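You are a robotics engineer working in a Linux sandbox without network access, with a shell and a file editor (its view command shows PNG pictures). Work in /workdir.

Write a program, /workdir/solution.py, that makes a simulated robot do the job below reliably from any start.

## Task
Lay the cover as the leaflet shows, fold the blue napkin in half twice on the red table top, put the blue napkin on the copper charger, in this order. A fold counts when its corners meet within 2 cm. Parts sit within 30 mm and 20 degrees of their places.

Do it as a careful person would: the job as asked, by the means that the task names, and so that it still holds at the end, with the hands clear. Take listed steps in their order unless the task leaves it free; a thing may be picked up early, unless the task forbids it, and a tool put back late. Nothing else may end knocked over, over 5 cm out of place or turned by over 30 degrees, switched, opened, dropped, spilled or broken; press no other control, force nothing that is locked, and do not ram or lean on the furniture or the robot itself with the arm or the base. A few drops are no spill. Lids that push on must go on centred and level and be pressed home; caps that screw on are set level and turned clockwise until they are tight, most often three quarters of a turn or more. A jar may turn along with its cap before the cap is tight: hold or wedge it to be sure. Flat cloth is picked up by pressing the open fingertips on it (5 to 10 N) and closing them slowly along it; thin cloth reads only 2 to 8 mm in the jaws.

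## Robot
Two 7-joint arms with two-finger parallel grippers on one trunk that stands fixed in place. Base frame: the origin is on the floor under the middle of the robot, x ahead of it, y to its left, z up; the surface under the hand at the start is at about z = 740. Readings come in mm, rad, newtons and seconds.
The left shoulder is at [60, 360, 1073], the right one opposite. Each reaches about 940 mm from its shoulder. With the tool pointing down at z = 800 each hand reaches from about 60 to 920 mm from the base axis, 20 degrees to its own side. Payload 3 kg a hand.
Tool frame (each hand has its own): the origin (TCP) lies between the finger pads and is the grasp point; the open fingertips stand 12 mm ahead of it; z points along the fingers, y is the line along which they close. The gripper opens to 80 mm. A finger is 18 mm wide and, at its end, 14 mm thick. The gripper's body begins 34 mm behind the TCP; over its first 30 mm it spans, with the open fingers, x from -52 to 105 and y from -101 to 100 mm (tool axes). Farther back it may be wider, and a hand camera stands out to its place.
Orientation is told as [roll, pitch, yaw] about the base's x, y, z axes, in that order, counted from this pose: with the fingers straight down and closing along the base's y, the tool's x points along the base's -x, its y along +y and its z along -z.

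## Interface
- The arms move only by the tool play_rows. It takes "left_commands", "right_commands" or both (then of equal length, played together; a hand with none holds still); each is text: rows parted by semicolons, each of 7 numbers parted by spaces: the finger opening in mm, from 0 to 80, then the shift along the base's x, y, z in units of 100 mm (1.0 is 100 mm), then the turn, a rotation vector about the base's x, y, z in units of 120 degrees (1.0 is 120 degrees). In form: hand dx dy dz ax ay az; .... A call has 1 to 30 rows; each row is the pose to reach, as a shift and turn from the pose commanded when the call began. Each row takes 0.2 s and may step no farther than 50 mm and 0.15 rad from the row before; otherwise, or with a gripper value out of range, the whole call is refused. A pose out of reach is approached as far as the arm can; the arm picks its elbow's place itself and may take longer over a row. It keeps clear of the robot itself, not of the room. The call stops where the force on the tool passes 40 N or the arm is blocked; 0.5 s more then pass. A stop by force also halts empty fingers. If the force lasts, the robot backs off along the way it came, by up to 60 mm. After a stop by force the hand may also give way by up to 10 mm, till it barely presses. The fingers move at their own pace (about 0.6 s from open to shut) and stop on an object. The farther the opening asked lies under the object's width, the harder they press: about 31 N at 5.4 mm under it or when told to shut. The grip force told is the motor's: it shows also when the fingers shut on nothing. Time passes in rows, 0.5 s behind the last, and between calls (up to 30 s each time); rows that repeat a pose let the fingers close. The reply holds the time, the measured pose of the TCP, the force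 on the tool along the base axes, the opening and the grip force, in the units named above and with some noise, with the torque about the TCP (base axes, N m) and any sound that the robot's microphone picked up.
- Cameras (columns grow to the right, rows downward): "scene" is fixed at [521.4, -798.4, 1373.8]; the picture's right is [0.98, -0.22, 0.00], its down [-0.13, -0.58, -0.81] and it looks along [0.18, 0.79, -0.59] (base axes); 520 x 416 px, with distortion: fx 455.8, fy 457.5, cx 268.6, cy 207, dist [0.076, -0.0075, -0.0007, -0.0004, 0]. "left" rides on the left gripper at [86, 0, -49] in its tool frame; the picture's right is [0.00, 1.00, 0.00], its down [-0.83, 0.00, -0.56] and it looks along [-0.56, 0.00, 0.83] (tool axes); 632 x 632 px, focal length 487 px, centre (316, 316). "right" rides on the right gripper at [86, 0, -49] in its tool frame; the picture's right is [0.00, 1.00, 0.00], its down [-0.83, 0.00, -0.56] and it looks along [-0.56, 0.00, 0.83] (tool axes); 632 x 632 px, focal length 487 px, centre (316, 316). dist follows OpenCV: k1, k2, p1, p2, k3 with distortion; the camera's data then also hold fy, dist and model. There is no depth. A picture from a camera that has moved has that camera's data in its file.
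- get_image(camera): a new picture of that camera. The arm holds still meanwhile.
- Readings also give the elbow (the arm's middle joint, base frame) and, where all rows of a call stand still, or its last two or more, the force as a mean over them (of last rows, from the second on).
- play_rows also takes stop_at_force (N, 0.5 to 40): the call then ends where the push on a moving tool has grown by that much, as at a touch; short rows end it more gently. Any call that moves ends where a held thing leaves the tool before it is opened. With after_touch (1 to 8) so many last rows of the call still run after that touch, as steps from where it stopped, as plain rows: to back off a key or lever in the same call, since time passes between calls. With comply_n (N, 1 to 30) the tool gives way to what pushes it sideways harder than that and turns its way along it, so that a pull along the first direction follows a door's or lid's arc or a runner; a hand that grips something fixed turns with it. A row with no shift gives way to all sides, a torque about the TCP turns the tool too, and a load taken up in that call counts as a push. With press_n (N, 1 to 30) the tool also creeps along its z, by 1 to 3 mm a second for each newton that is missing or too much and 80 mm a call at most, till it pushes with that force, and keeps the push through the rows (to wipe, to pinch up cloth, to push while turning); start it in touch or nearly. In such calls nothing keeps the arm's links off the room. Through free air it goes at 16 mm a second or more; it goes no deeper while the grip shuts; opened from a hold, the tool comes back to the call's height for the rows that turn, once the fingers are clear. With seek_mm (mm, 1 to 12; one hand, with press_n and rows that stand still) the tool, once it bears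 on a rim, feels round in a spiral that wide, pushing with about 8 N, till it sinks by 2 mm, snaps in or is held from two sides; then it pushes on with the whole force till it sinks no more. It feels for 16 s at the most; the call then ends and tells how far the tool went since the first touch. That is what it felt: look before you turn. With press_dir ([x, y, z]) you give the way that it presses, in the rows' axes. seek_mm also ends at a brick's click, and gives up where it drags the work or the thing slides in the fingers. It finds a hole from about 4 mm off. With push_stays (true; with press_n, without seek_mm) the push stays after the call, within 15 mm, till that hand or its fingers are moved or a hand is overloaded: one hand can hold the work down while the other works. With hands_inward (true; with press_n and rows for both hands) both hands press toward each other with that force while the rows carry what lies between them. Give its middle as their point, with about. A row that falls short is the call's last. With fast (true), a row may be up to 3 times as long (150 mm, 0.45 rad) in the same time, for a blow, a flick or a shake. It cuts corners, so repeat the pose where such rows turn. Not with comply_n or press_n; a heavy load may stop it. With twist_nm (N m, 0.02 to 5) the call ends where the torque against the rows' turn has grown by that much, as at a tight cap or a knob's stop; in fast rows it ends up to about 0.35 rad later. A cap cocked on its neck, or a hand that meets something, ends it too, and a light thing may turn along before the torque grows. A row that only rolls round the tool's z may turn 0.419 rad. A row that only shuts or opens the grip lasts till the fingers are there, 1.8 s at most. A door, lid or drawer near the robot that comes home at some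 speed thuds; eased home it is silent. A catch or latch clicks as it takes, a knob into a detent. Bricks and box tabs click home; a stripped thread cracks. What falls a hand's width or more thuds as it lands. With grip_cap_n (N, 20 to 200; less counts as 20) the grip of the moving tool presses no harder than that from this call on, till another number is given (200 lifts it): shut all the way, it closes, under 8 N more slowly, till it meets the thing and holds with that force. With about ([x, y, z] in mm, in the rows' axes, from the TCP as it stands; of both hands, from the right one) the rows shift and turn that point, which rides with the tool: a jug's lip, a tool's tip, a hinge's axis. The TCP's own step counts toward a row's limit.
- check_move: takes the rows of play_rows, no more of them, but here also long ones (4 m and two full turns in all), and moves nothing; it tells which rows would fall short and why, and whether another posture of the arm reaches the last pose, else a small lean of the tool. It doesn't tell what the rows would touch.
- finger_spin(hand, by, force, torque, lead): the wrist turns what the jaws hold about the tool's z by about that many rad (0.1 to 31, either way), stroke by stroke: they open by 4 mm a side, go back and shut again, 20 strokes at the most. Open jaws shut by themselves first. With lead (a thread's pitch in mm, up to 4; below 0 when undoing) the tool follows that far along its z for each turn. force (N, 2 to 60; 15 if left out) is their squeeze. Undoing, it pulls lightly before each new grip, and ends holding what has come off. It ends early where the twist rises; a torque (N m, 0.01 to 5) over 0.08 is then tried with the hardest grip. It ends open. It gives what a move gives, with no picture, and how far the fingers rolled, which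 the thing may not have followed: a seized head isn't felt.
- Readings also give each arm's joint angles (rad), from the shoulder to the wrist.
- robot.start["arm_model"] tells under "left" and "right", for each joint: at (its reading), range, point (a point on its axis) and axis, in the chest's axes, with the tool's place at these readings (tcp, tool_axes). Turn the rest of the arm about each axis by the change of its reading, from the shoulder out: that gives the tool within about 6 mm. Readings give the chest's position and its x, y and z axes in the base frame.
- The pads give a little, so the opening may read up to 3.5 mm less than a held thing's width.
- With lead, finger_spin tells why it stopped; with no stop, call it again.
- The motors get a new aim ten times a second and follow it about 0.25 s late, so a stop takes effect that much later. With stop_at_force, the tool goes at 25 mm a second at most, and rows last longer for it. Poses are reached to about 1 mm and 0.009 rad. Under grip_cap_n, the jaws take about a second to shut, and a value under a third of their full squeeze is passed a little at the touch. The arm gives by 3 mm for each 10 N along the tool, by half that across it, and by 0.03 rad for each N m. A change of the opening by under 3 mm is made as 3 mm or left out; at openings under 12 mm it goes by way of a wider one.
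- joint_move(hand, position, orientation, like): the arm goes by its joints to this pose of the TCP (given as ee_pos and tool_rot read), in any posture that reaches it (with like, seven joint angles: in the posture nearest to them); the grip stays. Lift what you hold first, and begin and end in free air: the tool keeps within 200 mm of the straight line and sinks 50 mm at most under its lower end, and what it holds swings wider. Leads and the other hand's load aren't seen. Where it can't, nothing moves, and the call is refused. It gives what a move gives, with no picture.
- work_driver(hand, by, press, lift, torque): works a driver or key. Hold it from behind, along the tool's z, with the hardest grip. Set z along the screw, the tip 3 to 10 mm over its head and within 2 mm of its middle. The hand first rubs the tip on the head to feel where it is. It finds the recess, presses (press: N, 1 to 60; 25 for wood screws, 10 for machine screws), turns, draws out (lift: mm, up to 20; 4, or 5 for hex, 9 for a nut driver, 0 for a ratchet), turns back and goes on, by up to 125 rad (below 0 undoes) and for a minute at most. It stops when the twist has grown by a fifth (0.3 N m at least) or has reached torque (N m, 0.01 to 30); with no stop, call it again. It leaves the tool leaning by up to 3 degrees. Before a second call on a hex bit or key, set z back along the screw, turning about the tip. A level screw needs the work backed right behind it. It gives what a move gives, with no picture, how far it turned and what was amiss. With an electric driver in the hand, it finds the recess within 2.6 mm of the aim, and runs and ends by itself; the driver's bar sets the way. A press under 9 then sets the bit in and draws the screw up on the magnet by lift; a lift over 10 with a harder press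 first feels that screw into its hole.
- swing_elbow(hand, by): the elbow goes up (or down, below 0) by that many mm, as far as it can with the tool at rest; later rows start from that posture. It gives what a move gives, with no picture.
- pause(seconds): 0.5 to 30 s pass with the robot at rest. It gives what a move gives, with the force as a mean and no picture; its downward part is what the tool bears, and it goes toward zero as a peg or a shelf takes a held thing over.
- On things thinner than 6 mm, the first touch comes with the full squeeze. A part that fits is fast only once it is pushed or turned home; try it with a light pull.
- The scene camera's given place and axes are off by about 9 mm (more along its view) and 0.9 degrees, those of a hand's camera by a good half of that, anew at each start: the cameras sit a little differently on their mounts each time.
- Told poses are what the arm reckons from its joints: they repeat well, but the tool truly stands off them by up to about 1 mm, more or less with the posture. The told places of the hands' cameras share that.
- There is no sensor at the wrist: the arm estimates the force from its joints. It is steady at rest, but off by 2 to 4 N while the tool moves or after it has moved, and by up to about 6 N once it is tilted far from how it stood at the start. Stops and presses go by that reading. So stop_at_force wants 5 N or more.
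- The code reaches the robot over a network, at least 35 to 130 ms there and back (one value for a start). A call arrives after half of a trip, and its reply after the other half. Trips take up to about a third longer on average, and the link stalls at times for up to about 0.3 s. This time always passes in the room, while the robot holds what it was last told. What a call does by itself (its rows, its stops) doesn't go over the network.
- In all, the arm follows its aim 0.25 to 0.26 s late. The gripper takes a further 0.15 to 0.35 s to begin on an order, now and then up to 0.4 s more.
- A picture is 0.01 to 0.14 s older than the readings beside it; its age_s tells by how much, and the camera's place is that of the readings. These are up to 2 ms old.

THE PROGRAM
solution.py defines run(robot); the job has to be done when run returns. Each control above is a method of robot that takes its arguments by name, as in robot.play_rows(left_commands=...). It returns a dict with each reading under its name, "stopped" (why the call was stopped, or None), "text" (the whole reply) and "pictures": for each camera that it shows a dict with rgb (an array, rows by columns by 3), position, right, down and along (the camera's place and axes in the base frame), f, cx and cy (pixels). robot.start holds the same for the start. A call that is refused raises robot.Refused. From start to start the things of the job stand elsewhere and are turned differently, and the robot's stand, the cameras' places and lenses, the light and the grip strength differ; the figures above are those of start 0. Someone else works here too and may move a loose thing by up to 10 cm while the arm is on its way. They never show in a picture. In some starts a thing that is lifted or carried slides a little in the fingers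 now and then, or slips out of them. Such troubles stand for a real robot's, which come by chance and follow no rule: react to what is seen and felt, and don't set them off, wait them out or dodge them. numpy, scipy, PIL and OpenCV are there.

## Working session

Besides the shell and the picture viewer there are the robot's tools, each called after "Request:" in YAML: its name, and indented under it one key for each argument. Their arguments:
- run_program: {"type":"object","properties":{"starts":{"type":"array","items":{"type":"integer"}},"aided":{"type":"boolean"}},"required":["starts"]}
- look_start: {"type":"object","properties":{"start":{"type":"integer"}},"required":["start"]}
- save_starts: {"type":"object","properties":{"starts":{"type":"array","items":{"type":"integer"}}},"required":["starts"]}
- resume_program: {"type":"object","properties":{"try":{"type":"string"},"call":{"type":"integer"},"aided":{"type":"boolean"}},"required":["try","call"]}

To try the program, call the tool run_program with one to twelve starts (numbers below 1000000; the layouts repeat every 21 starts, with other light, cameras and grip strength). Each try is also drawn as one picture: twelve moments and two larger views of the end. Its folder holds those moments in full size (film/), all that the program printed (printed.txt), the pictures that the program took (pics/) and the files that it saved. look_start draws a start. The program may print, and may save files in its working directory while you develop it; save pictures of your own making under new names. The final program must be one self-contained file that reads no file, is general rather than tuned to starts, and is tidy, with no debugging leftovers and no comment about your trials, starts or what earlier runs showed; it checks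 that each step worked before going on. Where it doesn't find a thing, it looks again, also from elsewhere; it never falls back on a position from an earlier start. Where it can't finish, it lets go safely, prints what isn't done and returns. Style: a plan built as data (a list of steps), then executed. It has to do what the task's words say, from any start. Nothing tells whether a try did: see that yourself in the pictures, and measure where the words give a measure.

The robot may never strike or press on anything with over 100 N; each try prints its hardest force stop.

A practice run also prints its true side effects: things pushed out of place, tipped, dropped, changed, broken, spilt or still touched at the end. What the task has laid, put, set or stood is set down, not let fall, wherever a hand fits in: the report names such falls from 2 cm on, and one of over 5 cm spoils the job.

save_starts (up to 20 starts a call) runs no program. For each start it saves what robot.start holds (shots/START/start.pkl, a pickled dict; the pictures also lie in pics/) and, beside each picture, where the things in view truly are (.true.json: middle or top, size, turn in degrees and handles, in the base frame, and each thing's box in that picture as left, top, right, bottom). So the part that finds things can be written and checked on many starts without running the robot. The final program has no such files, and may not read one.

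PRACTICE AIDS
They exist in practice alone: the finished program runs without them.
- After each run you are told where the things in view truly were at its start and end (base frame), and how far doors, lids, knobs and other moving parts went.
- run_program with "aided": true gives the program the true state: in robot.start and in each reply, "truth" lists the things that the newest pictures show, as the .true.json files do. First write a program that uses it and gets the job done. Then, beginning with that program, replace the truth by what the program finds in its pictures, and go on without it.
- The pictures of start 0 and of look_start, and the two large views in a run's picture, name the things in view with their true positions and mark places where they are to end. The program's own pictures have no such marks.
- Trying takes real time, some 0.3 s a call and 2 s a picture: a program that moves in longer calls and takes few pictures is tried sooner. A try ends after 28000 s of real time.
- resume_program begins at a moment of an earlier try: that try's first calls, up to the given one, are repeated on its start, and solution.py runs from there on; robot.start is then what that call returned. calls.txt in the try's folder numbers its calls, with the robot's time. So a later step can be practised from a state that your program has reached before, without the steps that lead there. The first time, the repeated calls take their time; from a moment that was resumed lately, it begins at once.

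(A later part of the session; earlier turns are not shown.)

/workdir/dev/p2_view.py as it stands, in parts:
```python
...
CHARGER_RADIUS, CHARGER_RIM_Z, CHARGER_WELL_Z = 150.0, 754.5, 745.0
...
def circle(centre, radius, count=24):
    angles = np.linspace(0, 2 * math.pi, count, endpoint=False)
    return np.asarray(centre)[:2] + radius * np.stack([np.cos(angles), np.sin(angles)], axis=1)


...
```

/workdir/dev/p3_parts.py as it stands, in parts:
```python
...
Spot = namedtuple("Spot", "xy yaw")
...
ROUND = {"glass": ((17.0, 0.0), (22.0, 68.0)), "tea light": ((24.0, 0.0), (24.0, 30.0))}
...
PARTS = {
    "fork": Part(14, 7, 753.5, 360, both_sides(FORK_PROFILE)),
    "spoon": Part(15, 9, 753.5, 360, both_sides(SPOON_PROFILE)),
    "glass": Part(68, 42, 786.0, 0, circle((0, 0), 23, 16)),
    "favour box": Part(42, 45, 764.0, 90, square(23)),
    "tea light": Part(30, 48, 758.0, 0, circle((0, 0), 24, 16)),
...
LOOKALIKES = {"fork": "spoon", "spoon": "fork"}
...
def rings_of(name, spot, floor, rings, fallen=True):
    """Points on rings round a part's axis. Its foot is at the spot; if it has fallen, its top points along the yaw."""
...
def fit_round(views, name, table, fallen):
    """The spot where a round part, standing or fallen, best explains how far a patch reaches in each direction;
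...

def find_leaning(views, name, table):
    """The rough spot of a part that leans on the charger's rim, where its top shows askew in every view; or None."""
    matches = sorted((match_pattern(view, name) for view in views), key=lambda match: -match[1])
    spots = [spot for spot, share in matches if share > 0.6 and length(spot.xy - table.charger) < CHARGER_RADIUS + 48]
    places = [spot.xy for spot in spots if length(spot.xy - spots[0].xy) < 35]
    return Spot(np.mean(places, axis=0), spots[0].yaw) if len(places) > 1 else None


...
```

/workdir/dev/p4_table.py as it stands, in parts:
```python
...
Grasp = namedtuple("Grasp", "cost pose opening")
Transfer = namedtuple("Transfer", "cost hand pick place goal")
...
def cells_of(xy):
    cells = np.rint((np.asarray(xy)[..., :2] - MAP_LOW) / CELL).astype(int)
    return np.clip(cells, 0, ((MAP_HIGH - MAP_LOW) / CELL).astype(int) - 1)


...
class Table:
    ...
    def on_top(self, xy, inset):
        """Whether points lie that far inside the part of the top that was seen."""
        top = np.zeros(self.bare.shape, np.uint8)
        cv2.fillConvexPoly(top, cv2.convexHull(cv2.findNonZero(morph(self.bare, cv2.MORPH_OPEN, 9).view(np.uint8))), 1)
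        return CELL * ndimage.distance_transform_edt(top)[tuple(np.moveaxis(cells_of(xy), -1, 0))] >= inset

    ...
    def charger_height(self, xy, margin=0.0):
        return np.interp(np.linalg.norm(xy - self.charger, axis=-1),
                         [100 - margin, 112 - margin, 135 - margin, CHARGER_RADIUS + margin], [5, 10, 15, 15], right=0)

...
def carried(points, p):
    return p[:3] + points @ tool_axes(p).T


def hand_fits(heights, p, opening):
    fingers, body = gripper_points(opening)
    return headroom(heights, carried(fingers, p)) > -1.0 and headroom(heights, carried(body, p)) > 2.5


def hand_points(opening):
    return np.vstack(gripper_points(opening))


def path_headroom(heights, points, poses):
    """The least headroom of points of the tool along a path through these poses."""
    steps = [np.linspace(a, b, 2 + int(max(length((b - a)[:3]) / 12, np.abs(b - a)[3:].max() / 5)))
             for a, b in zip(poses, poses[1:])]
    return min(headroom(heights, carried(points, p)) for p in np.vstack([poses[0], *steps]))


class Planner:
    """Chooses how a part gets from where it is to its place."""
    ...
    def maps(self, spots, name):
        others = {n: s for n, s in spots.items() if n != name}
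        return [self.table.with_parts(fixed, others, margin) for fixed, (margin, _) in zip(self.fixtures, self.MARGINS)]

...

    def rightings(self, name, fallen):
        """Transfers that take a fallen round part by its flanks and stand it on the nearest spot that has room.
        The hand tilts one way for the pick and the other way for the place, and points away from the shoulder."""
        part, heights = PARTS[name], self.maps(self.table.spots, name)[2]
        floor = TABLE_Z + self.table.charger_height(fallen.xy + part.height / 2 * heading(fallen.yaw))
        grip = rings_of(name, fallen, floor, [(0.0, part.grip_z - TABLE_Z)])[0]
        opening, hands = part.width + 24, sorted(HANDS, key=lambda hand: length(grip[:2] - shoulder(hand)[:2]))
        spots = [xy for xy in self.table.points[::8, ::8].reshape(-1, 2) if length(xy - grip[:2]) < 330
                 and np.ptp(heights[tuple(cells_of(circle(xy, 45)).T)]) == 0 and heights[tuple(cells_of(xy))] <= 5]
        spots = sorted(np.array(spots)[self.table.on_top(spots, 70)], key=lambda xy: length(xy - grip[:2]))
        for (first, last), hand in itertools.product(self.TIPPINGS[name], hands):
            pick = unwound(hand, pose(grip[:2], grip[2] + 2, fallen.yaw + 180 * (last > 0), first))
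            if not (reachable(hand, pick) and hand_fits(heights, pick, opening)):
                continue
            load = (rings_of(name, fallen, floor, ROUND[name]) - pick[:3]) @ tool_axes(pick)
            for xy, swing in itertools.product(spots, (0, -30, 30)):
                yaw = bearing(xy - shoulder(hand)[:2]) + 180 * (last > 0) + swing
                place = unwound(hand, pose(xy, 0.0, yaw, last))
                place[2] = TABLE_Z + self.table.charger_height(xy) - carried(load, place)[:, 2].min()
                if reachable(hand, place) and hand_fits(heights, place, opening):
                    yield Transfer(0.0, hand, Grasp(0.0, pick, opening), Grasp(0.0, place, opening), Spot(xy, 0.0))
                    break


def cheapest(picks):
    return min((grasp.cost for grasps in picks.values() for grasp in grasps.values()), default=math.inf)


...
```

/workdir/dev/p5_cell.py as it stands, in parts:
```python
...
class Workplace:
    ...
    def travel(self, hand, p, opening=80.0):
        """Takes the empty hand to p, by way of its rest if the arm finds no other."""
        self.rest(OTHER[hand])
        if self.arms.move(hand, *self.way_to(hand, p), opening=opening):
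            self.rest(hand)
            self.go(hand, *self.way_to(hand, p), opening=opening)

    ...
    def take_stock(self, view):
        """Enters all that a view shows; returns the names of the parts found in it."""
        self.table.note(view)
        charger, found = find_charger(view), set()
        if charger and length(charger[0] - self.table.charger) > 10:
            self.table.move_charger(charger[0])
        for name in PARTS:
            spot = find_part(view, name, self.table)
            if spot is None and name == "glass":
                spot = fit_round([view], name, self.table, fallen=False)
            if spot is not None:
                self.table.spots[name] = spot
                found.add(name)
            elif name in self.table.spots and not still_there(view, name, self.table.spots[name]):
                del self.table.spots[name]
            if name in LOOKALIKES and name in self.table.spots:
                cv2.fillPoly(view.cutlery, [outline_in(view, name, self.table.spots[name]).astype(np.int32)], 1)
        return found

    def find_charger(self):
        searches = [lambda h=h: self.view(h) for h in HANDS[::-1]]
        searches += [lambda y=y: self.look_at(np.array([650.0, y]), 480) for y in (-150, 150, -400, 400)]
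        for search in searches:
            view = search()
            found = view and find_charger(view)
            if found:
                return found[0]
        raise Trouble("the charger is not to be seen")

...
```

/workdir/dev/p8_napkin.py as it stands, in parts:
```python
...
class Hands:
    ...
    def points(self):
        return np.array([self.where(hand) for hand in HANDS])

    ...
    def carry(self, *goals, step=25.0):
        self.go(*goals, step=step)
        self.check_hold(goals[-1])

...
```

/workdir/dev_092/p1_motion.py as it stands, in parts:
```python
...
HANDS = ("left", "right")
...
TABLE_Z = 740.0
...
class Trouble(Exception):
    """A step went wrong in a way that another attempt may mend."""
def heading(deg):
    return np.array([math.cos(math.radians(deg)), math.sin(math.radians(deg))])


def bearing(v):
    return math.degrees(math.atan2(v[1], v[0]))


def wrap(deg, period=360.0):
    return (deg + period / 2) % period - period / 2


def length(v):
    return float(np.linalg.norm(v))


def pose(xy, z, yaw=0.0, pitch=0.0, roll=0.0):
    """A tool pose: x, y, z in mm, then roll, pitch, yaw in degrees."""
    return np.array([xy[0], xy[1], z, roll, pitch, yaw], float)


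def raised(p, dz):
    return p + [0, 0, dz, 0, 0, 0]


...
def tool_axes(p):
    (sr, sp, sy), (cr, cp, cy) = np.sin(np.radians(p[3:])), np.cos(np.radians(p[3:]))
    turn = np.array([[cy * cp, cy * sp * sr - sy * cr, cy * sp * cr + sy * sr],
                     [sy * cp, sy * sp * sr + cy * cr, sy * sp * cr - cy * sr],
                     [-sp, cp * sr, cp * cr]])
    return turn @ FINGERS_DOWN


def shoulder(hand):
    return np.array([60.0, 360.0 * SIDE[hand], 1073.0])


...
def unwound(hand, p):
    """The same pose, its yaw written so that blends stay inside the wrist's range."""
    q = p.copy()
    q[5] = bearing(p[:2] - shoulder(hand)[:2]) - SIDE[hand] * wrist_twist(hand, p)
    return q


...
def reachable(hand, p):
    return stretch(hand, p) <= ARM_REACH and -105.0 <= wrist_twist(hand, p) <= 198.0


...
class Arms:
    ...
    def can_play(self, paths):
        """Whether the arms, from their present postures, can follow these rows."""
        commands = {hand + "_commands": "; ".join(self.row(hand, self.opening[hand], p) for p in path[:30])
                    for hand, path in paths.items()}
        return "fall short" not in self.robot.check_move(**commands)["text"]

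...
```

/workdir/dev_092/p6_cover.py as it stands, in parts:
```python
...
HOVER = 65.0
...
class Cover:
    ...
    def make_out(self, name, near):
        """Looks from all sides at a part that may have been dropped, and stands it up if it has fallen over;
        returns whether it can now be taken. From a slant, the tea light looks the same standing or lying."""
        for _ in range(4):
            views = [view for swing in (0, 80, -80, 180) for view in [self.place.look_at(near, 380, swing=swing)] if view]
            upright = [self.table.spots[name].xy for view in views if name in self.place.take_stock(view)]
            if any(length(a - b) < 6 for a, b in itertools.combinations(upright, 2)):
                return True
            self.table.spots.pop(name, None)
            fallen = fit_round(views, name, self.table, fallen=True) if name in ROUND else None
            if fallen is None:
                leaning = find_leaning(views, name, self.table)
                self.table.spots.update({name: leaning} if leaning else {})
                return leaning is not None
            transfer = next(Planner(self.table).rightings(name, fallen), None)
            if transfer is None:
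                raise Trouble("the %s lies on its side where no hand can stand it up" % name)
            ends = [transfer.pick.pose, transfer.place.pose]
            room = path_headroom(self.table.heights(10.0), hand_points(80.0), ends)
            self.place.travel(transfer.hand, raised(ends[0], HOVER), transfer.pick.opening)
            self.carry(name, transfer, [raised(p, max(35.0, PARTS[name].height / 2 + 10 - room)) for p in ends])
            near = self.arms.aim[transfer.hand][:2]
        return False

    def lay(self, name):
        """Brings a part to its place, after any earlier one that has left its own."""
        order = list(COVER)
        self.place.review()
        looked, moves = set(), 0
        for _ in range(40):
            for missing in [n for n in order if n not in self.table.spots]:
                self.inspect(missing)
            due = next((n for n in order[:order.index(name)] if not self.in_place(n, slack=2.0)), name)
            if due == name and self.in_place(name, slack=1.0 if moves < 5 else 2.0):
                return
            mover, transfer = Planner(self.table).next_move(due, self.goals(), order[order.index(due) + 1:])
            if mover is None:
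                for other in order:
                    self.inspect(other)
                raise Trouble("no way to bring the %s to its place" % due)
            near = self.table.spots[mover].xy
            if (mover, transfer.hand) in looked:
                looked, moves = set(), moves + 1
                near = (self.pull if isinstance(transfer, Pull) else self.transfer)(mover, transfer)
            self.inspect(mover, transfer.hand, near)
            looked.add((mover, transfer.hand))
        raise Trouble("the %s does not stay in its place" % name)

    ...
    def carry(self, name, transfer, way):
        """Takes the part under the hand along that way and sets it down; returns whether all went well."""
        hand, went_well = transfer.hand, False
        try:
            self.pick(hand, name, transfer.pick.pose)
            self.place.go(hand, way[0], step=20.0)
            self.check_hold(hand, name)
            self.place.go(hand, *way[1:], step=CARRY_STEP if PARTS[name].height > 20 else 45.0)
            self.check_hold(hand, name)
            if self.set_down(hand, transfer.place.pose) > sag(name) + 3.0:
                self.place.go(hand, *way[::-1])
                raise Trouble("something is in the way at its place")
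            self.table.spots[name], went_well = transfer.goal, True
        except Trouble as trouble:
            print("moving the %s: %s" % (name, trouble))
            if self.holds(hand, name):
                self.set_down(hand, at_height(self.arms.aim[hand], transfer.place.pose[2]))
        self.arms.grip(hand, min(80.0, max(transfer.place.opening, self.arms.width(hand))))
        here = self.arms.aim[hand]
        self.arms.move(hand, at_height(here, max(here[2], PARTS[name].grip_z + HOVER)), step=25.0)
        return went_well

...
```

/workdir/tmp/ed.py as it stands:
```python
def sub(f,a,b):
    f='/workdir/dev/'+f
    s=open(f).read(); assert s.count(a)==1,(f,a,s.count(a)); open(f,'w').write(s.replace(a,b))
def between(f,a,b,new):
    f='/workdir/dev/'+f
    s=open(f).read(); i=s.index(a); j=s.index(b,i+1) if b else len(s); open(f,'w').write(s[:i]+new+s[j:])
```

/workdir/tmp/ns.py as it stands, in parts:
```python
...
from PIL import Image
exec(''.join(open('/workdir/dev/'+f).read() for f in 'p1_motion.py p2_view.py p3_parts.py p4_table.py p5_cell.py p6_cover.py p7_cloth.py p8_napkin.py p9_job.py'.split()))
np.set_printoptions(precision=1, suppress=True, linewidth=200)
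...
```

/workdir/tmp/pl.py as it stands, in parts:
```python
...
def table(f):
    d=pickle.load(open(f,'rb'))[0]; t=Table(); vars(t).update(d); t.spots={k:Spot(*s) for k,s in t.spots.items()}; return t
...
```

```bash
cd /workdir; cat > tmp/e.py <<'EOF'
exec(open('tmp/ed.py').read())
between('p4_table.py','    def rightings(self, name, fallen):','def cheapest(picks):','''    def rightings(self, name, fallen):
        """Transfers that take a fallen round part by its flanks and stand it on the nearest spot that has room.
        The hand tilts one way for the pick and the other way for the place, and points away from the shoulder.
        Those that brush the napkin come last."""
        part, heights = PARTS[name], self.maps(self.table.spots, name)[2]
        floor = TABLE_Z + self.table.charger_height(fallen.xy + part.height / 2 * heading(fallen.yaw))
        grip = rings_of(name, fallen, floor, [(0.0, part.grip_z - TABLE_Z)])[0]
        opening, hands = part.width + 24, sorted(HANDS, key=lambda hand: length(grip[:2] - shoulder(hand)[:2]))
        spots = [xy for xy in self.table.points[::8, ::8].reshape(-1, 2) if length(xy - grip[:2]) < 330
                 and np.ptp(heights[tuple(cells_of(circle(xy, 45)).T)]) == 0 and heights[tuple(cells_of(xy))] <= 5]
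        spots = sorted(np.array(spots)[self.table.on_top(spots, 70)], key=lambda xy: length(xy - grip[:2]))
        rooms = (heights, self.table.heights(3.0, without=(name,), cloth_height=0.0))
        for room, (first, last), hand, swing in itertools.product(rooms, self.TIPPINGS[name], hands, (0, -45, 45)):
            pick = unwound(hand, pose(grip[:2], grip[2] + 2, fallen.yaw + 180 * (last > 0), first))
            if not (reachable(hand, pick) and hand_fits(room, pick, opening)):
                continue
            load = (rings_of(name, fallen, floor, ROUND[name]) - pick[:3]) @ tool_axes(pick)
            for xy in spots:
                yaw = bearing(xy - shoulder(hand)[:2]) + 180 * (last > 0) + swing
                place = unwound(hand, pose(xy, 0.0, yaw, last))
                place[2] = TABLE_Z + self.table.charger_height(xy) - carried(load, place)[:, 2].min()
                if reachable(hand, place) and hand_fits(heights, place, opening):
                    yield Transfer(0.0, hand, Grasp(0.0, pick, opening), Grasp(0.0, place, opening), Spot(xy, 0.0))
                    break


''')
between('p6_cover.py','            if any(length(a - b) < 6 for a, b in itertools.combinations(upright, 2)):','    def lay(self, name):','''            if any(length(a - b) < 6 for a, b in itertools.combinations(upright, 2)) and not (
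                    name in ROUND and surely_fallen(views, name, self.table)):
                return True
            self.table.spots.pop(name, None)
            fallen = fit_round(views, name, self.table, fallen=True) if name in ROUND else None
            if fallen is None:
                leaning = find_leaning(views, name, self.table)
                self.table.spots.update({name: leaning} if leaning else {})
                return leaning is not None
            near = self.stand_up(name, fallen)
        return False

    def stand_up(self, name, fallen):
        """Stands a fallen part up; returns where it is to be looked for afterwards."""
        for transfer in Planner(self.table).rightings(name, fallen):
            hand, ends = transfer.hand, [transfer.pick.pose, transfer.place.pose]
            room = path_headroom(self.table.heights(10.0), hand_points(80.0), ends)
            way = [raised(p, max(35.0, PARTS[name].height / 2 + 10 - room)) for p in ends]
            self.place.travel(hand, raised(ends[0], HOVER), transfer.pick.opening)
            if self.arms.can_play({hand: [ends[0], *np.linspace(*way, 24), ends[1]]}):
                self.carry(name, transfer, way)
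                return self.arms.aim[hand][:2]
        raise Trouble("the %s lies on its side where no hand can stand it up" % name)

''')
sub('p3_parts.py','def find_leaning(views, name, table):','''def surely_fallen(views, name, table):
    """Whether two views agree on how a round part lies."""
    spots = filter(None, (fit_round([view], name, table, fallen=True) for view in views))
    return any(length(a.xy - b.xy) < 8 and abs(wrap(a.yaw - b.yaw)) < 10 for a, b in itertools.combinations(spots, 2))


def find_leaning(views, name, table):''')
sub('p5_cell.py','''            if spot is not None:
                self.table.spots[name] = spot
''','''            if spot is not None:
                name = self.identify(name, spot)
                self.table.spots[name] = spot
''')
sub('p5_cell.py','''    def find_charger(self):
''','''    def identify(self, name, spot):
        """On copper, fork and spoon look alike: what is seen there is not the one known to lie far off."""
        known = self.table.spots.get(name, spot)
        mistaken = length(spot.xy - self.table.charger) < CHARGER_RADIUS and length(spot.xy - known.xy) > 130
        return LOOKALIKES.get(name, name) if mistaken else name

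    def find_charger(self):
''')
sub('p6_cover.py','''            print("moving the %s: %s" % (name, trouble))
''','''            print("moving the %s: %s" % (name, trouble))
            self.table.spots.pop(name, None)
''')
EOF
python3 tmp/e.py; cat dev/p7_cloth.py; sed -n 1,270p dev/p8_napkin.py
```

```text
# ---------------------------------------------------------------- seeing the napkin
# From here on, points are in the table's frame: mm in from its near edge, mm left of the charger's middle.

NAPKIN = 333.0
HALF = NAPKIN / 2
CLOTH_Z = TABLE_Z + 3.0
LANE = 226.0            # the napkin is worked on left of this line, clear of the cover
Corner = namedtuple("Corner", "at inward angle legs shading")
Hold = namedtuple("Hold", "at yaw")
# The box round an outline: its corners (near left, near right, far right, far left), how far the
# cloth falls short of each, the share of the box that it fills, and whether its top layer lies flat.
Sheet = namedtuple("Sheet", "corners depth width turn missing fill smooth")


def framed(points, turn):
    """Points in a frame that is turned by that many degrees."""
    return np.asarray(points) @ np.array([heading(turn), heading(turn + 90)]).T


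class Shape:
    """The napkin's outline as one view shows it."""

    def __init__(self, view, table, z=CLOTH_Z):
        self.table, self.chart = table, Chart(view, z)
        cloth, blueness = self.chart.mask(cloth_mask(view)), self.chart.draw(view.green + view.blue)
        cloth &= blueness > 0.45 * np.median([0.3, *blueness[cloth & (blueness > 0.2)]])
        # Where the light bleaches it, the cloth can be told from the top but not from the floor.
        bleached = self.chart.mask((view.rgb[..., 2] > 225) & (view.green > -0.02) & (view.blue > -0.02))
        bleached &= table.local(self.chart.points)[..., 0] > 6
        whole = morph(morph(cloth | bleached, cv2.MORPH_CLOSE, 5), cv2.MORPH_OPEN, 3)
        self.mask = ndimage.binary_propagation(largest(cloth) & whole, mask=whole)
        outlines = blobs(self.mask, 2500)
        if not outlines:
            raise Trouble("the napkin is not to be seen")
        self.area = cv2.contourArea(outlines[0])
        points = table.local(ndimage.gaussian_filter1d(self.chart.place(outlines[0]), 1.0, axis=0, mode="wrap"))
        if cv2.contourArea(points.astype(np.float32), oriented=True) > 0:
            points = points[::-1]
        closed = np.vstack([points, points[:1]])
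        run = np.concatenate([[0], np.cumsum(np.linalg.norm(np.diff(closed, axis=0), axis=1))])
        # A point to the mm, clockwise from above; the real ones are not at the border of the view.
        self.outline = np.stack([np.interp(np.arange(0, run[-1], 1.0), run, c) for c in closed.T], axis=1)
        self.real = self.value(morph(self.chart.seen, cv2.MORPH_ERODE, 9), self.outline) > 0.5
        self.middle = (self.outline.min(axis=0) + self.outline.max(axis=0)) / 2

    def value(self, image, points):
        return self.chart.value(image, self.table.base(points))

    def nearest(self, point):
        return int(np.linalg.norm(self.outline - point, axis=1).argmin())

    def tips(self, away_from):
        """Points where the outline sticks out, the one farthest from that point first."""
        hull = cv2.approxPolyDP(cv2.convexHull(self.outline.astype(np.float32)), 12.0, True)[:, 0]
        farthest = self.outline[np.linalg.norm(self.outline - away_from, axis=1).argmax()]
        return [farthest, *sorted(hull, key=lambda at: -length(at - away_from))]

    def holds_behind(self, tip):
        """Holds in the middle of the cloth, ever farther behind a tip of the outline."""
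        points = self.table.local(self.chart.points[self.mask])
        reach = np.linalg.norm(points - tip, axis=1)
        middles = [points[np.abs(reach - depth) < 4].mean(axis=0) for depth in (40, 48, 58, 72)]
        return [Hold(at, bearing(at - tip)) for at in middles]

    def holds_beside(self, tip, head):
        """Holds at the rim of a trailed napkin, where it is widest about a hand's breadth from its tip."""
        axis = bearing(head - tip)
        rim = self.outline[np.abs(np.linalg.norm(self.outline - tip, axis=1) - 130) < 35]
        aside = framed(rim - tip, axis)[:, 1]
        widest = np.abs(aside).argmax()
        return [Hold(rim[widest] - depth * np.sign(aside[widest]) * heading(axis + 90), axis) for depth in (25, 31, 37)]

    def is_smooth(self):
        """Whether no edge or sharp wrinkle shows well inside the outline."""
        slope = ndimage.gaussian_gradient_magnitude(np.log(self.chart.draw(self.chart.view.light) + 4), 1.2)
        return (slope[morph(self.mask, cv2.MORPH_ERODE, 37)] > 0.05).sum() < 100

    def leg(self, start, way):
        """The straight run of the outline that leaves a point: its length, a point on it, its direction."""
        best = None
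        for count in (16, 22, 30, 40, 55, 75):
            run = (start + way * np.arange(count)) % len(self.outline)
            points = self.outline[run[4:]]
            middle = points.mean(axis=0)
            along, across = np.linalg.svd(points - middle, full_matrices=False)[2]
            if not self.real[run].all() or np.abs((points - middle) @ across).max() > 1.3:
                break
            best = count, middle, along * np.sign(along @ (points[-1] - points[0]))
        return best

    def corners(self):
        """Points where two straight runs of the outline meet at roughly a right angle, clockwise."""
        ahead, behind = (np.roll(self.outline, k, axis=0) - self.outline for k in (-14, 14))
        sharp = (ahead * behind).sum(axis=1) / np.linalg.norm(ahead, axis=1) / np.linalg.norm(behind, axis=1)
        peaks = (sharp == ndimage.maximum_filter1d(sharp, 21, mode="wrap")) & (sharp > -0.62)
        light, found = np.log(self.chart.draw(self.chart.view.light) + 4), []
        for i in np.flatnonzero(peaks):
            legs = [self.leg(i, way) for way in (1, -1)]
            if not all(legs):
                continue
            (_, a, u), (_, b, v) = legs
            angle = wrap(bearing(u) - bearing(v))
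            if not 62 < angle < 115:
                continue
            at = a + u * np.linalg.solve(np.stack([u, -v], axis=1), b - a)[0]
            inside = np.array([at + s * u + t * v for s in range(4, 30, 2) for t in range(4, 34 - s, 2)])
            if length(at - self.outline[i]) < 6 and self.value(self.mask, inside).mean() > 0.9:
                found.append(Corner(at, bearing(u + v), angle, sorted(leg[0] for leg in legs),
                                    float(self.value(light, inside).std())))
        return found

    def hems(self):
        """Long straight runs of the outline that leave a corner: the corner, their other end, and the heading
        from them into the napkin."""
        for corner, way in itertools.product(self.corners(), (1, -1)):
            run = np.roll(self.outline, -self.nearest(corner.at), axis=0)[::way][:400] - corner.at
            straight = [k for k in range(200, len(run), 3) if np.abs(framed(run[:k], bearing(run[k]))[:, 1]).max() < 8]
            if straight and length(run[straight[-1]]) < NAPKIN + 15:
                end = run[straight[-1] - 6]
                yield corner, corner.at + end, bearing(end) - 90 * way

    def sheet(self):
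        turn = wrap(cv2.minAreaRect(self.outline.astype(np.float32))[2], 90)
        points, corners, missing = framed(self.outline, turn), [], []
        for signs in ((-1, 1), (-1, -1), (1, -1), (1, 1)):
            out = points * signs
            near = out[np.linalg.norm(out - out[out.sum(axis=1).argmax()], axis=1) < 45]
            corners.append(near.max(axis=0) * signs)
            missing.append(np.linalg.norm(near - near.max(axis=0), axis=1).min())
        corners = np.array(corners)
        depth, width = (corners[2:, 0] - corners[1::-1, 0]).mean(), (corners[::3, 1] - corners[1:3, 1]).mean()
        fill = self.area / max(depth * width, 1.0)
        return Sheet(framed(corners, -turn), depth, width, turn, missing, fill, self.is_smooth())

    def end_corner(self, expected, ahead, outward):
        """A corner near that point, of an end from which the napkin runs in one direction, with its side
        facing the other. The side is read where it lies on the table."""
        axes = np.array([heading(ahead), heading(outward)])
        points = (self.outline[self.real] - expected) @ axes.T
        points = points[(np.abs(points + (0, 15)) < (80, 60)).all(axis=1)]
        if len(points) > 60:
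            end = np.percentile(points[points[:, 1] > points[:, 1].max() - 40, 0], 8)
            station = max(end + 17, 15 - expected[0]) if axes[0, 0] > 0.7 else end + 17
            flank = points[np.abs(points[:, 0] - station) < 12, 1]
            rim = points[np.abs(points[:, 1] - flank.max(initial=-math.inf) + 20) < 10, 0]
            if len(flank) > 15 and len(rim) > 15:
                return expected + np.array([np.percentile(rim, 25), np.percentile(flank, 75)]) @ axes
        raise Trouble("the napkin's corner is not where it should be")

    def ends_at(self, corner, outward):
        """Whether the view shows the outline all round a corner, and no cloth that stands out beyond it."""
        reach = np.linalg.norm(self.outline - corner, axis=1)
        return (reach.min() < 12 and self.real[reach < 25].all()
                and ((self.outline[reach < 40] - corner) @ heading(outward)).max() < 10)


def is_clean(corner):
    """Whether a corner lies flat and open enough to be pinched."""
    return corner.legs[0] >= 30 and corner.legs[1] >= 40 and abs(corner.angle - 90) < 17 and corner.shading < 0.07


def has_size(sheet, depth, width):
    """Whether the napkin lies as a whole rectangle of that size. Layers that miss each other make it larger."""
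    return (abs(sheet.depth / depth - 1) < 0.05 and abs(sheet.width / width - 1) < 0.05
            and max(sheet.missing) < 17 and 0.92 < sheet.fill < 1.06)


def lies_open(sheet):
    """Whether the napkin can be lifted by its near edge. A wave or a turned far corner hangs itself out."""
    return (NAPKIN - 50 < sheet.depth < NAPKIN + 14 and abs(length(sheet.corners[0] - sheet.corners[1]) - NAPKIN) < 16
            and max(sheet.missing[:2]) < 12 and 0.85 < sheet.fill < 1.15 and abs(sheet.turn) < 12
            and sheet.corners[1, 1] > LANE - 20)


# ---------------------------------------------------------------- two hands at the cloth

SCOOP_LEAN = 30.0
FIRM = 1.15             # the jaws read at least this much on a pinch that will hold
# Pinches of a hem: opening, distance from the hem, distance from the other edge.
PINCHES = ((40, 30, 20), (30, 24, 14), (40, 27, 22), (46, 32, 18))
# How much more than on one layer the left and the right jaws read on so many, at least and at most.
LAYERS = {1: ((0.0, 0.8), (0.0, 0.8)), 2: ((0.15, 1.7), (0.15, 1.7)), 4: ((0.4, 5.0), (0.95, 3.0))}
HANG_Z = TABLE_Z + 480.0        # from this height the napkin hangs free even by a corner


class Undone(Trouble):
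    """The napkin does not lie as the step before left it."""


def abreast(middle, gap, across=90.0):
    """Points for the left and the right hand on a line of that heading."""
    return np.asarray(middle, float) + np.outer((0.5, -0.5), gap * heading(across))


def splay_for(points):
    """Hands that are close together tilt outward by this much, to keep the wrists apart."""
    gap = length(points[0] - points[1])
    return np.interp(gap, (95, 125), (20, 16)) if 10 < gap < HALF + 10 else 0.0


class Hands:
    """Ways to move, take and let go of cloth. Poses are told by where the shut fingertips are."""

    def __init__(self, place):
        self.place, self.arms, self.table = place, place.arms, place.table
        self.empty, self.one_layer = {}, 1.7        # what the jaws read on nothing and on plain cloth

    def tip(self, hand, at, z, yaw, lean=0.0, opening=0.0, splay=0.0):
        """With an opening, it is the lower finger whose tip is there. The hand tilts toward its camera by the
        splay, and otherwise only near the end of its reach."""
        poses = []
        for pitch in sorted([-splay, *range(-24, 31, 2)], key=lambda pitch: abs(pitch + splay)):
            p = unwound(hand, pose(self.table.base(at), z, yaw + self.table.ahead, pitch, SIDE[hand] * lean))
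            p[:3] += tool_axes(p) @ (0.0, SIDE[hand] * opening / 2, -TIP)
            poses.append(p)
        return min(poses, key=lambda p: max(stretch(hand, p), ARM_REACH - 2))

    def pair(self, points, z, lean=0.0, opening=0.0, wider=0.0):
        """Both hands on the line through two points, cameras outward; with a lean they point ahead of it."""
        across, splay = bearing(points[0] - points[1]), splay_for(points) + wider
        return {hand: self.tip(hand, at, z, across + turn, lean, opening, splay)
                for hand, at, turn in zip(HANDS, points, (180, 0))}

    def where(self, hand):
        return self.table.local(carried(np.array([0.0, 0.0, TIP]), self.arms.aim[hand])[:2])

    def points(self):
        return np.array([self.where(hand) for hand in HANDS])

    def shifted(self, shift, dz, hands=HANDS):
        move = np.array([*(self.table.base(shift) - self.table.base((0, 0))), dz, 0, 0, 0])
        return {hand: self.arms.aim[hand] + move for hand in hands}

    def go(self, *goals, step=30.0, opening=None, **options):
        paths = self.arms.paths(*goals, step=step)
        stopped = self.arms.play(paths, None if opening is None else dict.fromkeys(paths, opening), **options)
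        if stopped:
            raise Trouble("the hands did not get there (%s)" % stopped)

    def stay(self, hands, openings, **options):
        self.arms.play({hand: [self.arms.aim[hand]] * len(openings) for hand in hands},
                       dict.fromkeys(hands, openings), **options)

    def gather(self, points, z, opening):
        """Brings the empty hands side by side over two points."""
        goal = self.pair(points, z)
        if not all(self.arms.arrived(hand, goal[hand], 100.0) for hand in HANDS):
            wide = abreast(points.mean(axis=0) + (0, 40), max(length(points[0] - points[1]) + 80, 320),
                           bearing(points[0] - points[1]))
            self.rise(TRAVEL_Z)
            self.go({hand: within_reach(hand, p) for hand, p in self.pair(wide, max(z, TRAVEL_Z)).items()},
                    step=45.0, opening=opening)
        self.go(goal, opening=opening)

    def zero(self):
        """Notes what the jaws read when they shut on nothing."""
        if not self.empty:
            self.stay(HANDS, [0.0] * 3)
            self.empty = {hand: self.arms.width(hand) for hand in HANDS}

    def holds(self, hand, thickness=0.55):
        return self.arms.opening[hand] == 0 and self.arms.width(hand) > self.empty.get(hand, 0.5) + thickness

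    def check_hold(self, hands=HANDS):
        for hand in hands:
            if not self.holds(hand):
                raise Trouble("the napkin is not in the %s hand" % hand)

    def carry(self, *goals, step=25.0):
        self.go(*goals, step=step)
        self.check_hold(goals[-1])

    def drag(self, start, *goals):
        """Presses shut fingertips on the cloth and draws it along."""
        self.go(start, step=20.0, opening=0.0)
        self.stay(start, [0.0] * 3, press_n=6.0)
        self.go(*({h: at_height(p, self.arms.aim[h][2]) for h, p in goal.items()} for goal in goals),
                step=10.0, press_n=6.0)
        self.go(self.shifted((0, 0), 50, start))

    def on_cloth(self, hand, hold):
        return self.tip(hand, hold.at, TABLE_Z + 5 + self.table.charger_height(self.table.base(hold.at)), hold.yaw)

    def first_hold(self, hand, holds):
        """The first of these holds that the hand can take, turned as little as may be; or None."""
        heights = self.table.heights(8.0, cloth_height=0.0)
        for hold, swing in itertools.product(holds, (0, -20, 20, -40, 40, -60, 60)):
            hold = Hold(hold.at, hold.yaw + swing)
            p = self.on_cloth(hand, hold)
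            if hold.at[0] > 26 and reachable(hand, p) and hand_fits(heights, p, 46.0):
                return hold
        return None

    def take(self, hand, holds):
        """Pinches the cloth at the first of these holds, and at the next ones if it does not come."""
        for first, opening in enumerate((40, 52, 46)):
            hold = self.first_hold(hand, holds[first:] + holds[:first])
            if hold and self.pinch(hand, hold, opening):
                return
        raise Trouble("the %s hand did not get hold of the napkin" % hand)

    def pinch(self, hand, hold, opening):
        """Gathers the cloth between two fingertips and lifts it a little; returns whether it came firmly."""
        p = self.on_cloth(hand, hold)
        self.place.go(hand, *self.place.way_to(hand, raised(p, 45)), opening=opening)
        self.arms.move(hand, p, step=5.0, stop_at_force=12.0)
        self.stay([hand], [opening] * 4, press_n=7.0)
        self.stay([hand], [*np.arange(opening - 10, 10, -10), 0.0], press_n=7.0)
        if self.holds(hand, FIRM):
            self.arms.move(hand, raised(p, 45))
            if self.holds(hand, FIRM):
                return True
            self.arms.move(hand, raised(p, 4), step=15.0)
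        self.stay([hand], [opening + 10] * 3)
        self.arms.move(hand, raised(p, 45))
        return False

    def tauten(self):
        """Moves the hands apart till the held edge pulls at them, and eases it again; returns their distance."""
        points = self.points()
        across = heading(bearing(points[0] - points[1]))

        def widen(mm):
            self.arms.play({hand: [self.shifted(SIDE[hand] * mm / 2 * across, 0)[hand]] * 3 for hand in HANDS})
            self.check_hold()
            return (self.arms.force("right") - self.arms.force("left"))[:2] @ across / 2

        widen(-10)
        slack = widen(4)
        while length(np.subtract(*self.points())) < 1.42 * NAPKIN:
            if widen(4) > slack + 3.0:
                widen(-6)
                return length(np.subtract(*self.points()))
        raise Trouble("the napkin's edge does not come taut")

    def scoop(self, points, layers):
        """Takes an end that overhangs the table by its faces, at two points of its rim: the lower fingers rise
        under it and stay there. If they miss a layer or bend one over, they let go again; returns whether they hold."""
        if points[:, 0].max() > -8:
            raise Trouble("the napkin's end does not stand out over the table's edge")
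        splay = min(splay_for(points), 14.5)

        def stance(inward, up, opening=80.0):
            return {hand: self.tip(hand, (min(end + inward, -clearance + 2 * (up > 0)), side), TABLE_Z + up,
                                   -90 * SIDE[hand], SCOOP_LEAN, opening, splay)
                    for hand, (end, side) in zip(HANDS, points)}

        for clearance in (4.0, 6.5, 9.0):
            self.go(stance(-2, 35), opening=80.0)
            way = [stance(*at) for at in ((-4, -10), (-2, -26), (6, -26), (6, -12), (8, -2), (40, 8))]
            if not self.arms.play(self.arms.paths(*way, step=8.0), stop_at_force=15.0):
                break
            self.go(self.shifted((-25, 0), -5))
        else:
            raise Trouble("the fingers do not get under the napkin's end")
        openings = [*np.arange(74.0, 11, -6), 0.0]
        closing = [stance(40, 8, max(opening, 4.0)) for opening in openings]
        self.arms.play({hand: [goal[hand] for goal in closing] for hand in HANDS}, dict.fromkeys(HANDS, openings))
        widths = np.array([self.arms.width(hand) for hand in HANDS])
        if layers == 1:
            self.one_layer = np.minimum(widths, 1.9)
        least, most = np.array(LAYERS[layers]).T + self.one_layer
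        if all(map(self.holds, HANDS)) and (least <= widths).all() and (widths <= most).all():
            return True
        self.arms.play({hand: [goal[hand] for goal in closing[::-1]] for hand in HANDS}, dict.fromkeys(HANDS, openings[::-1]))
        self.go(self.shifted((-45, 0), -8), self.shifted((-45, 0), 60), step=10.0)
        return False

    def rise(self, z, hands=HANDS, step=45.0):
        """Goes up to that height, and inward where the reach ends."""
        here = self.arms.aim
        goal = {hand: within_reach(hand, at_height(here[hand], max(here[hand][2], z))) for hand in hands}
        self.arms.play(self.arms.paths(goal, step=step))

    def let_go(self, away, hands=HANDS):
        """Opens and leaves in that direction, which lays the held end flat."""
        self.stay(hands, [22.0] * 2)
        self.arms.play(self.arms.paths(self.shifted(30 * heading(away), 25, hands), step=12.0))
        self.rise(TRAVEL_Z, hands, step=15.0)

    def open_wide(self, away):
        """Opens, so that the held end falls flat in that direction, makes room for it, and rises."""
        self.go(self.shifted((0, 0), 0), opening=20.0)
        self.go(self.shifted((0, 0), 4), opening=64.0)
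        self.arms.play(self.arms.paths(self.shifted(12 * heading(away), 2), step=6.0))
        self.rise(TRAVEL_Z, step=12.0)

    def hang(self, gap, *stances, step=25.0):
        """Carries an edge that is held at two points that far apart through stances: depth, height and lean."""
        side = LANE + max(HALF, gap / 2 + 30)
        self.carry(*(self.pair(abreast((depth, side), gap), z, lean) for depth, z, lean in stances), step=step)

    def draw_up(self, gap):
        """Draws the hanging napkin up over the table's edge, which smooths it, till it lies on the top."""
        self.hang(gap, (-40, 1065, 0), (-40, 890, 0), (20, 820, 0), (160, 808, 0))
        self.hang(gap, (287, 808, 28), (305, 779, 28), step=18.0)

    def put_down(self):
        """Lays whatever cloth is held on the free part of the table, and takes the hands off it."""
        holders = [hand for hand in HANDS if self.holds(hand)]
        if any(self.arms.aim[hand][2] > TABLE_Z + 70 or min(self.where(hand) - (60, LANE)) < 0 for hand in holders):
            with contextlib.suppress(Trouble):
                self.place.rest(*(hand for hand in HANDS if hand not in holders))
                self.rise(1065 if len(holders) == 2 else HANG_Z - 60, holders, step=25.0)
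                if len(holders) == 2:
                    self.draw_up(length(np.subtract(*self.points())))
                else:
                    self.carry(*({holders[0]: self.pair(abreast((depth, LANE + 130), 1.0), z)[holders[0]]}
                                 for depth, z in ((60, HANG_Z - 60), (110, 890), (230, 780))))
            if not all(map(self.holds, holders)):
                return self.put_down()
        if holders:
            self.let_go(0, holders)
        self.rise(TRAVEL_Z)


# ---------------------------------------------------------------- spreading, folding and serving the napkin

TRAIL = 52.0            # the napkin is trailed in this direction, from the one point to the other
TAIL, HEAD = np.array([-10.0, LANE + 14]) + np.outer((0, 490), heading(TRAIL))
OVERHANG = 18.0         # so far an end stands out over the table's edge to be taken by its faces
# A hanging end brushes the table sideways, so that it trails: way to the left, its height if it hung free, lean.
TOUCHING_DOWN = ((-45, 13, 0), (0, 1, 4), (40, -8, 8), (80, -28, 11), (120, -56, 12), (108, -73, 0))
# The fingertips' way onto the charger: ahead of and left of its middle, height over its well, lean.
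SERVING = ((-30, 100, 190, 24), (88, 3, 190, 32), (88, 3, 148, 32), (48, 3, 130, 32),
           (-7, 3, 80, 30), (-42, 3, 35, 27), (-54, 3, 19, 24))


class Napkin:
    def __init__(self, place):
        self.place, self.arms, self.table = place, place.arms, place.table
        self.hands = Hands(place)
        self.middle = np.array([130.0, LANE + HALF])
        self.untouched = True
        self.hem_tries = 0          # how often in a row it has been spread by a hem
        self.open_side = None       # the way in which four loose edges of the folded napkin face

    def release(self):
        self.hands.put_down()
        self.place.withdraw()

    def shape(self, hand, z=CLOTH_Z):
```

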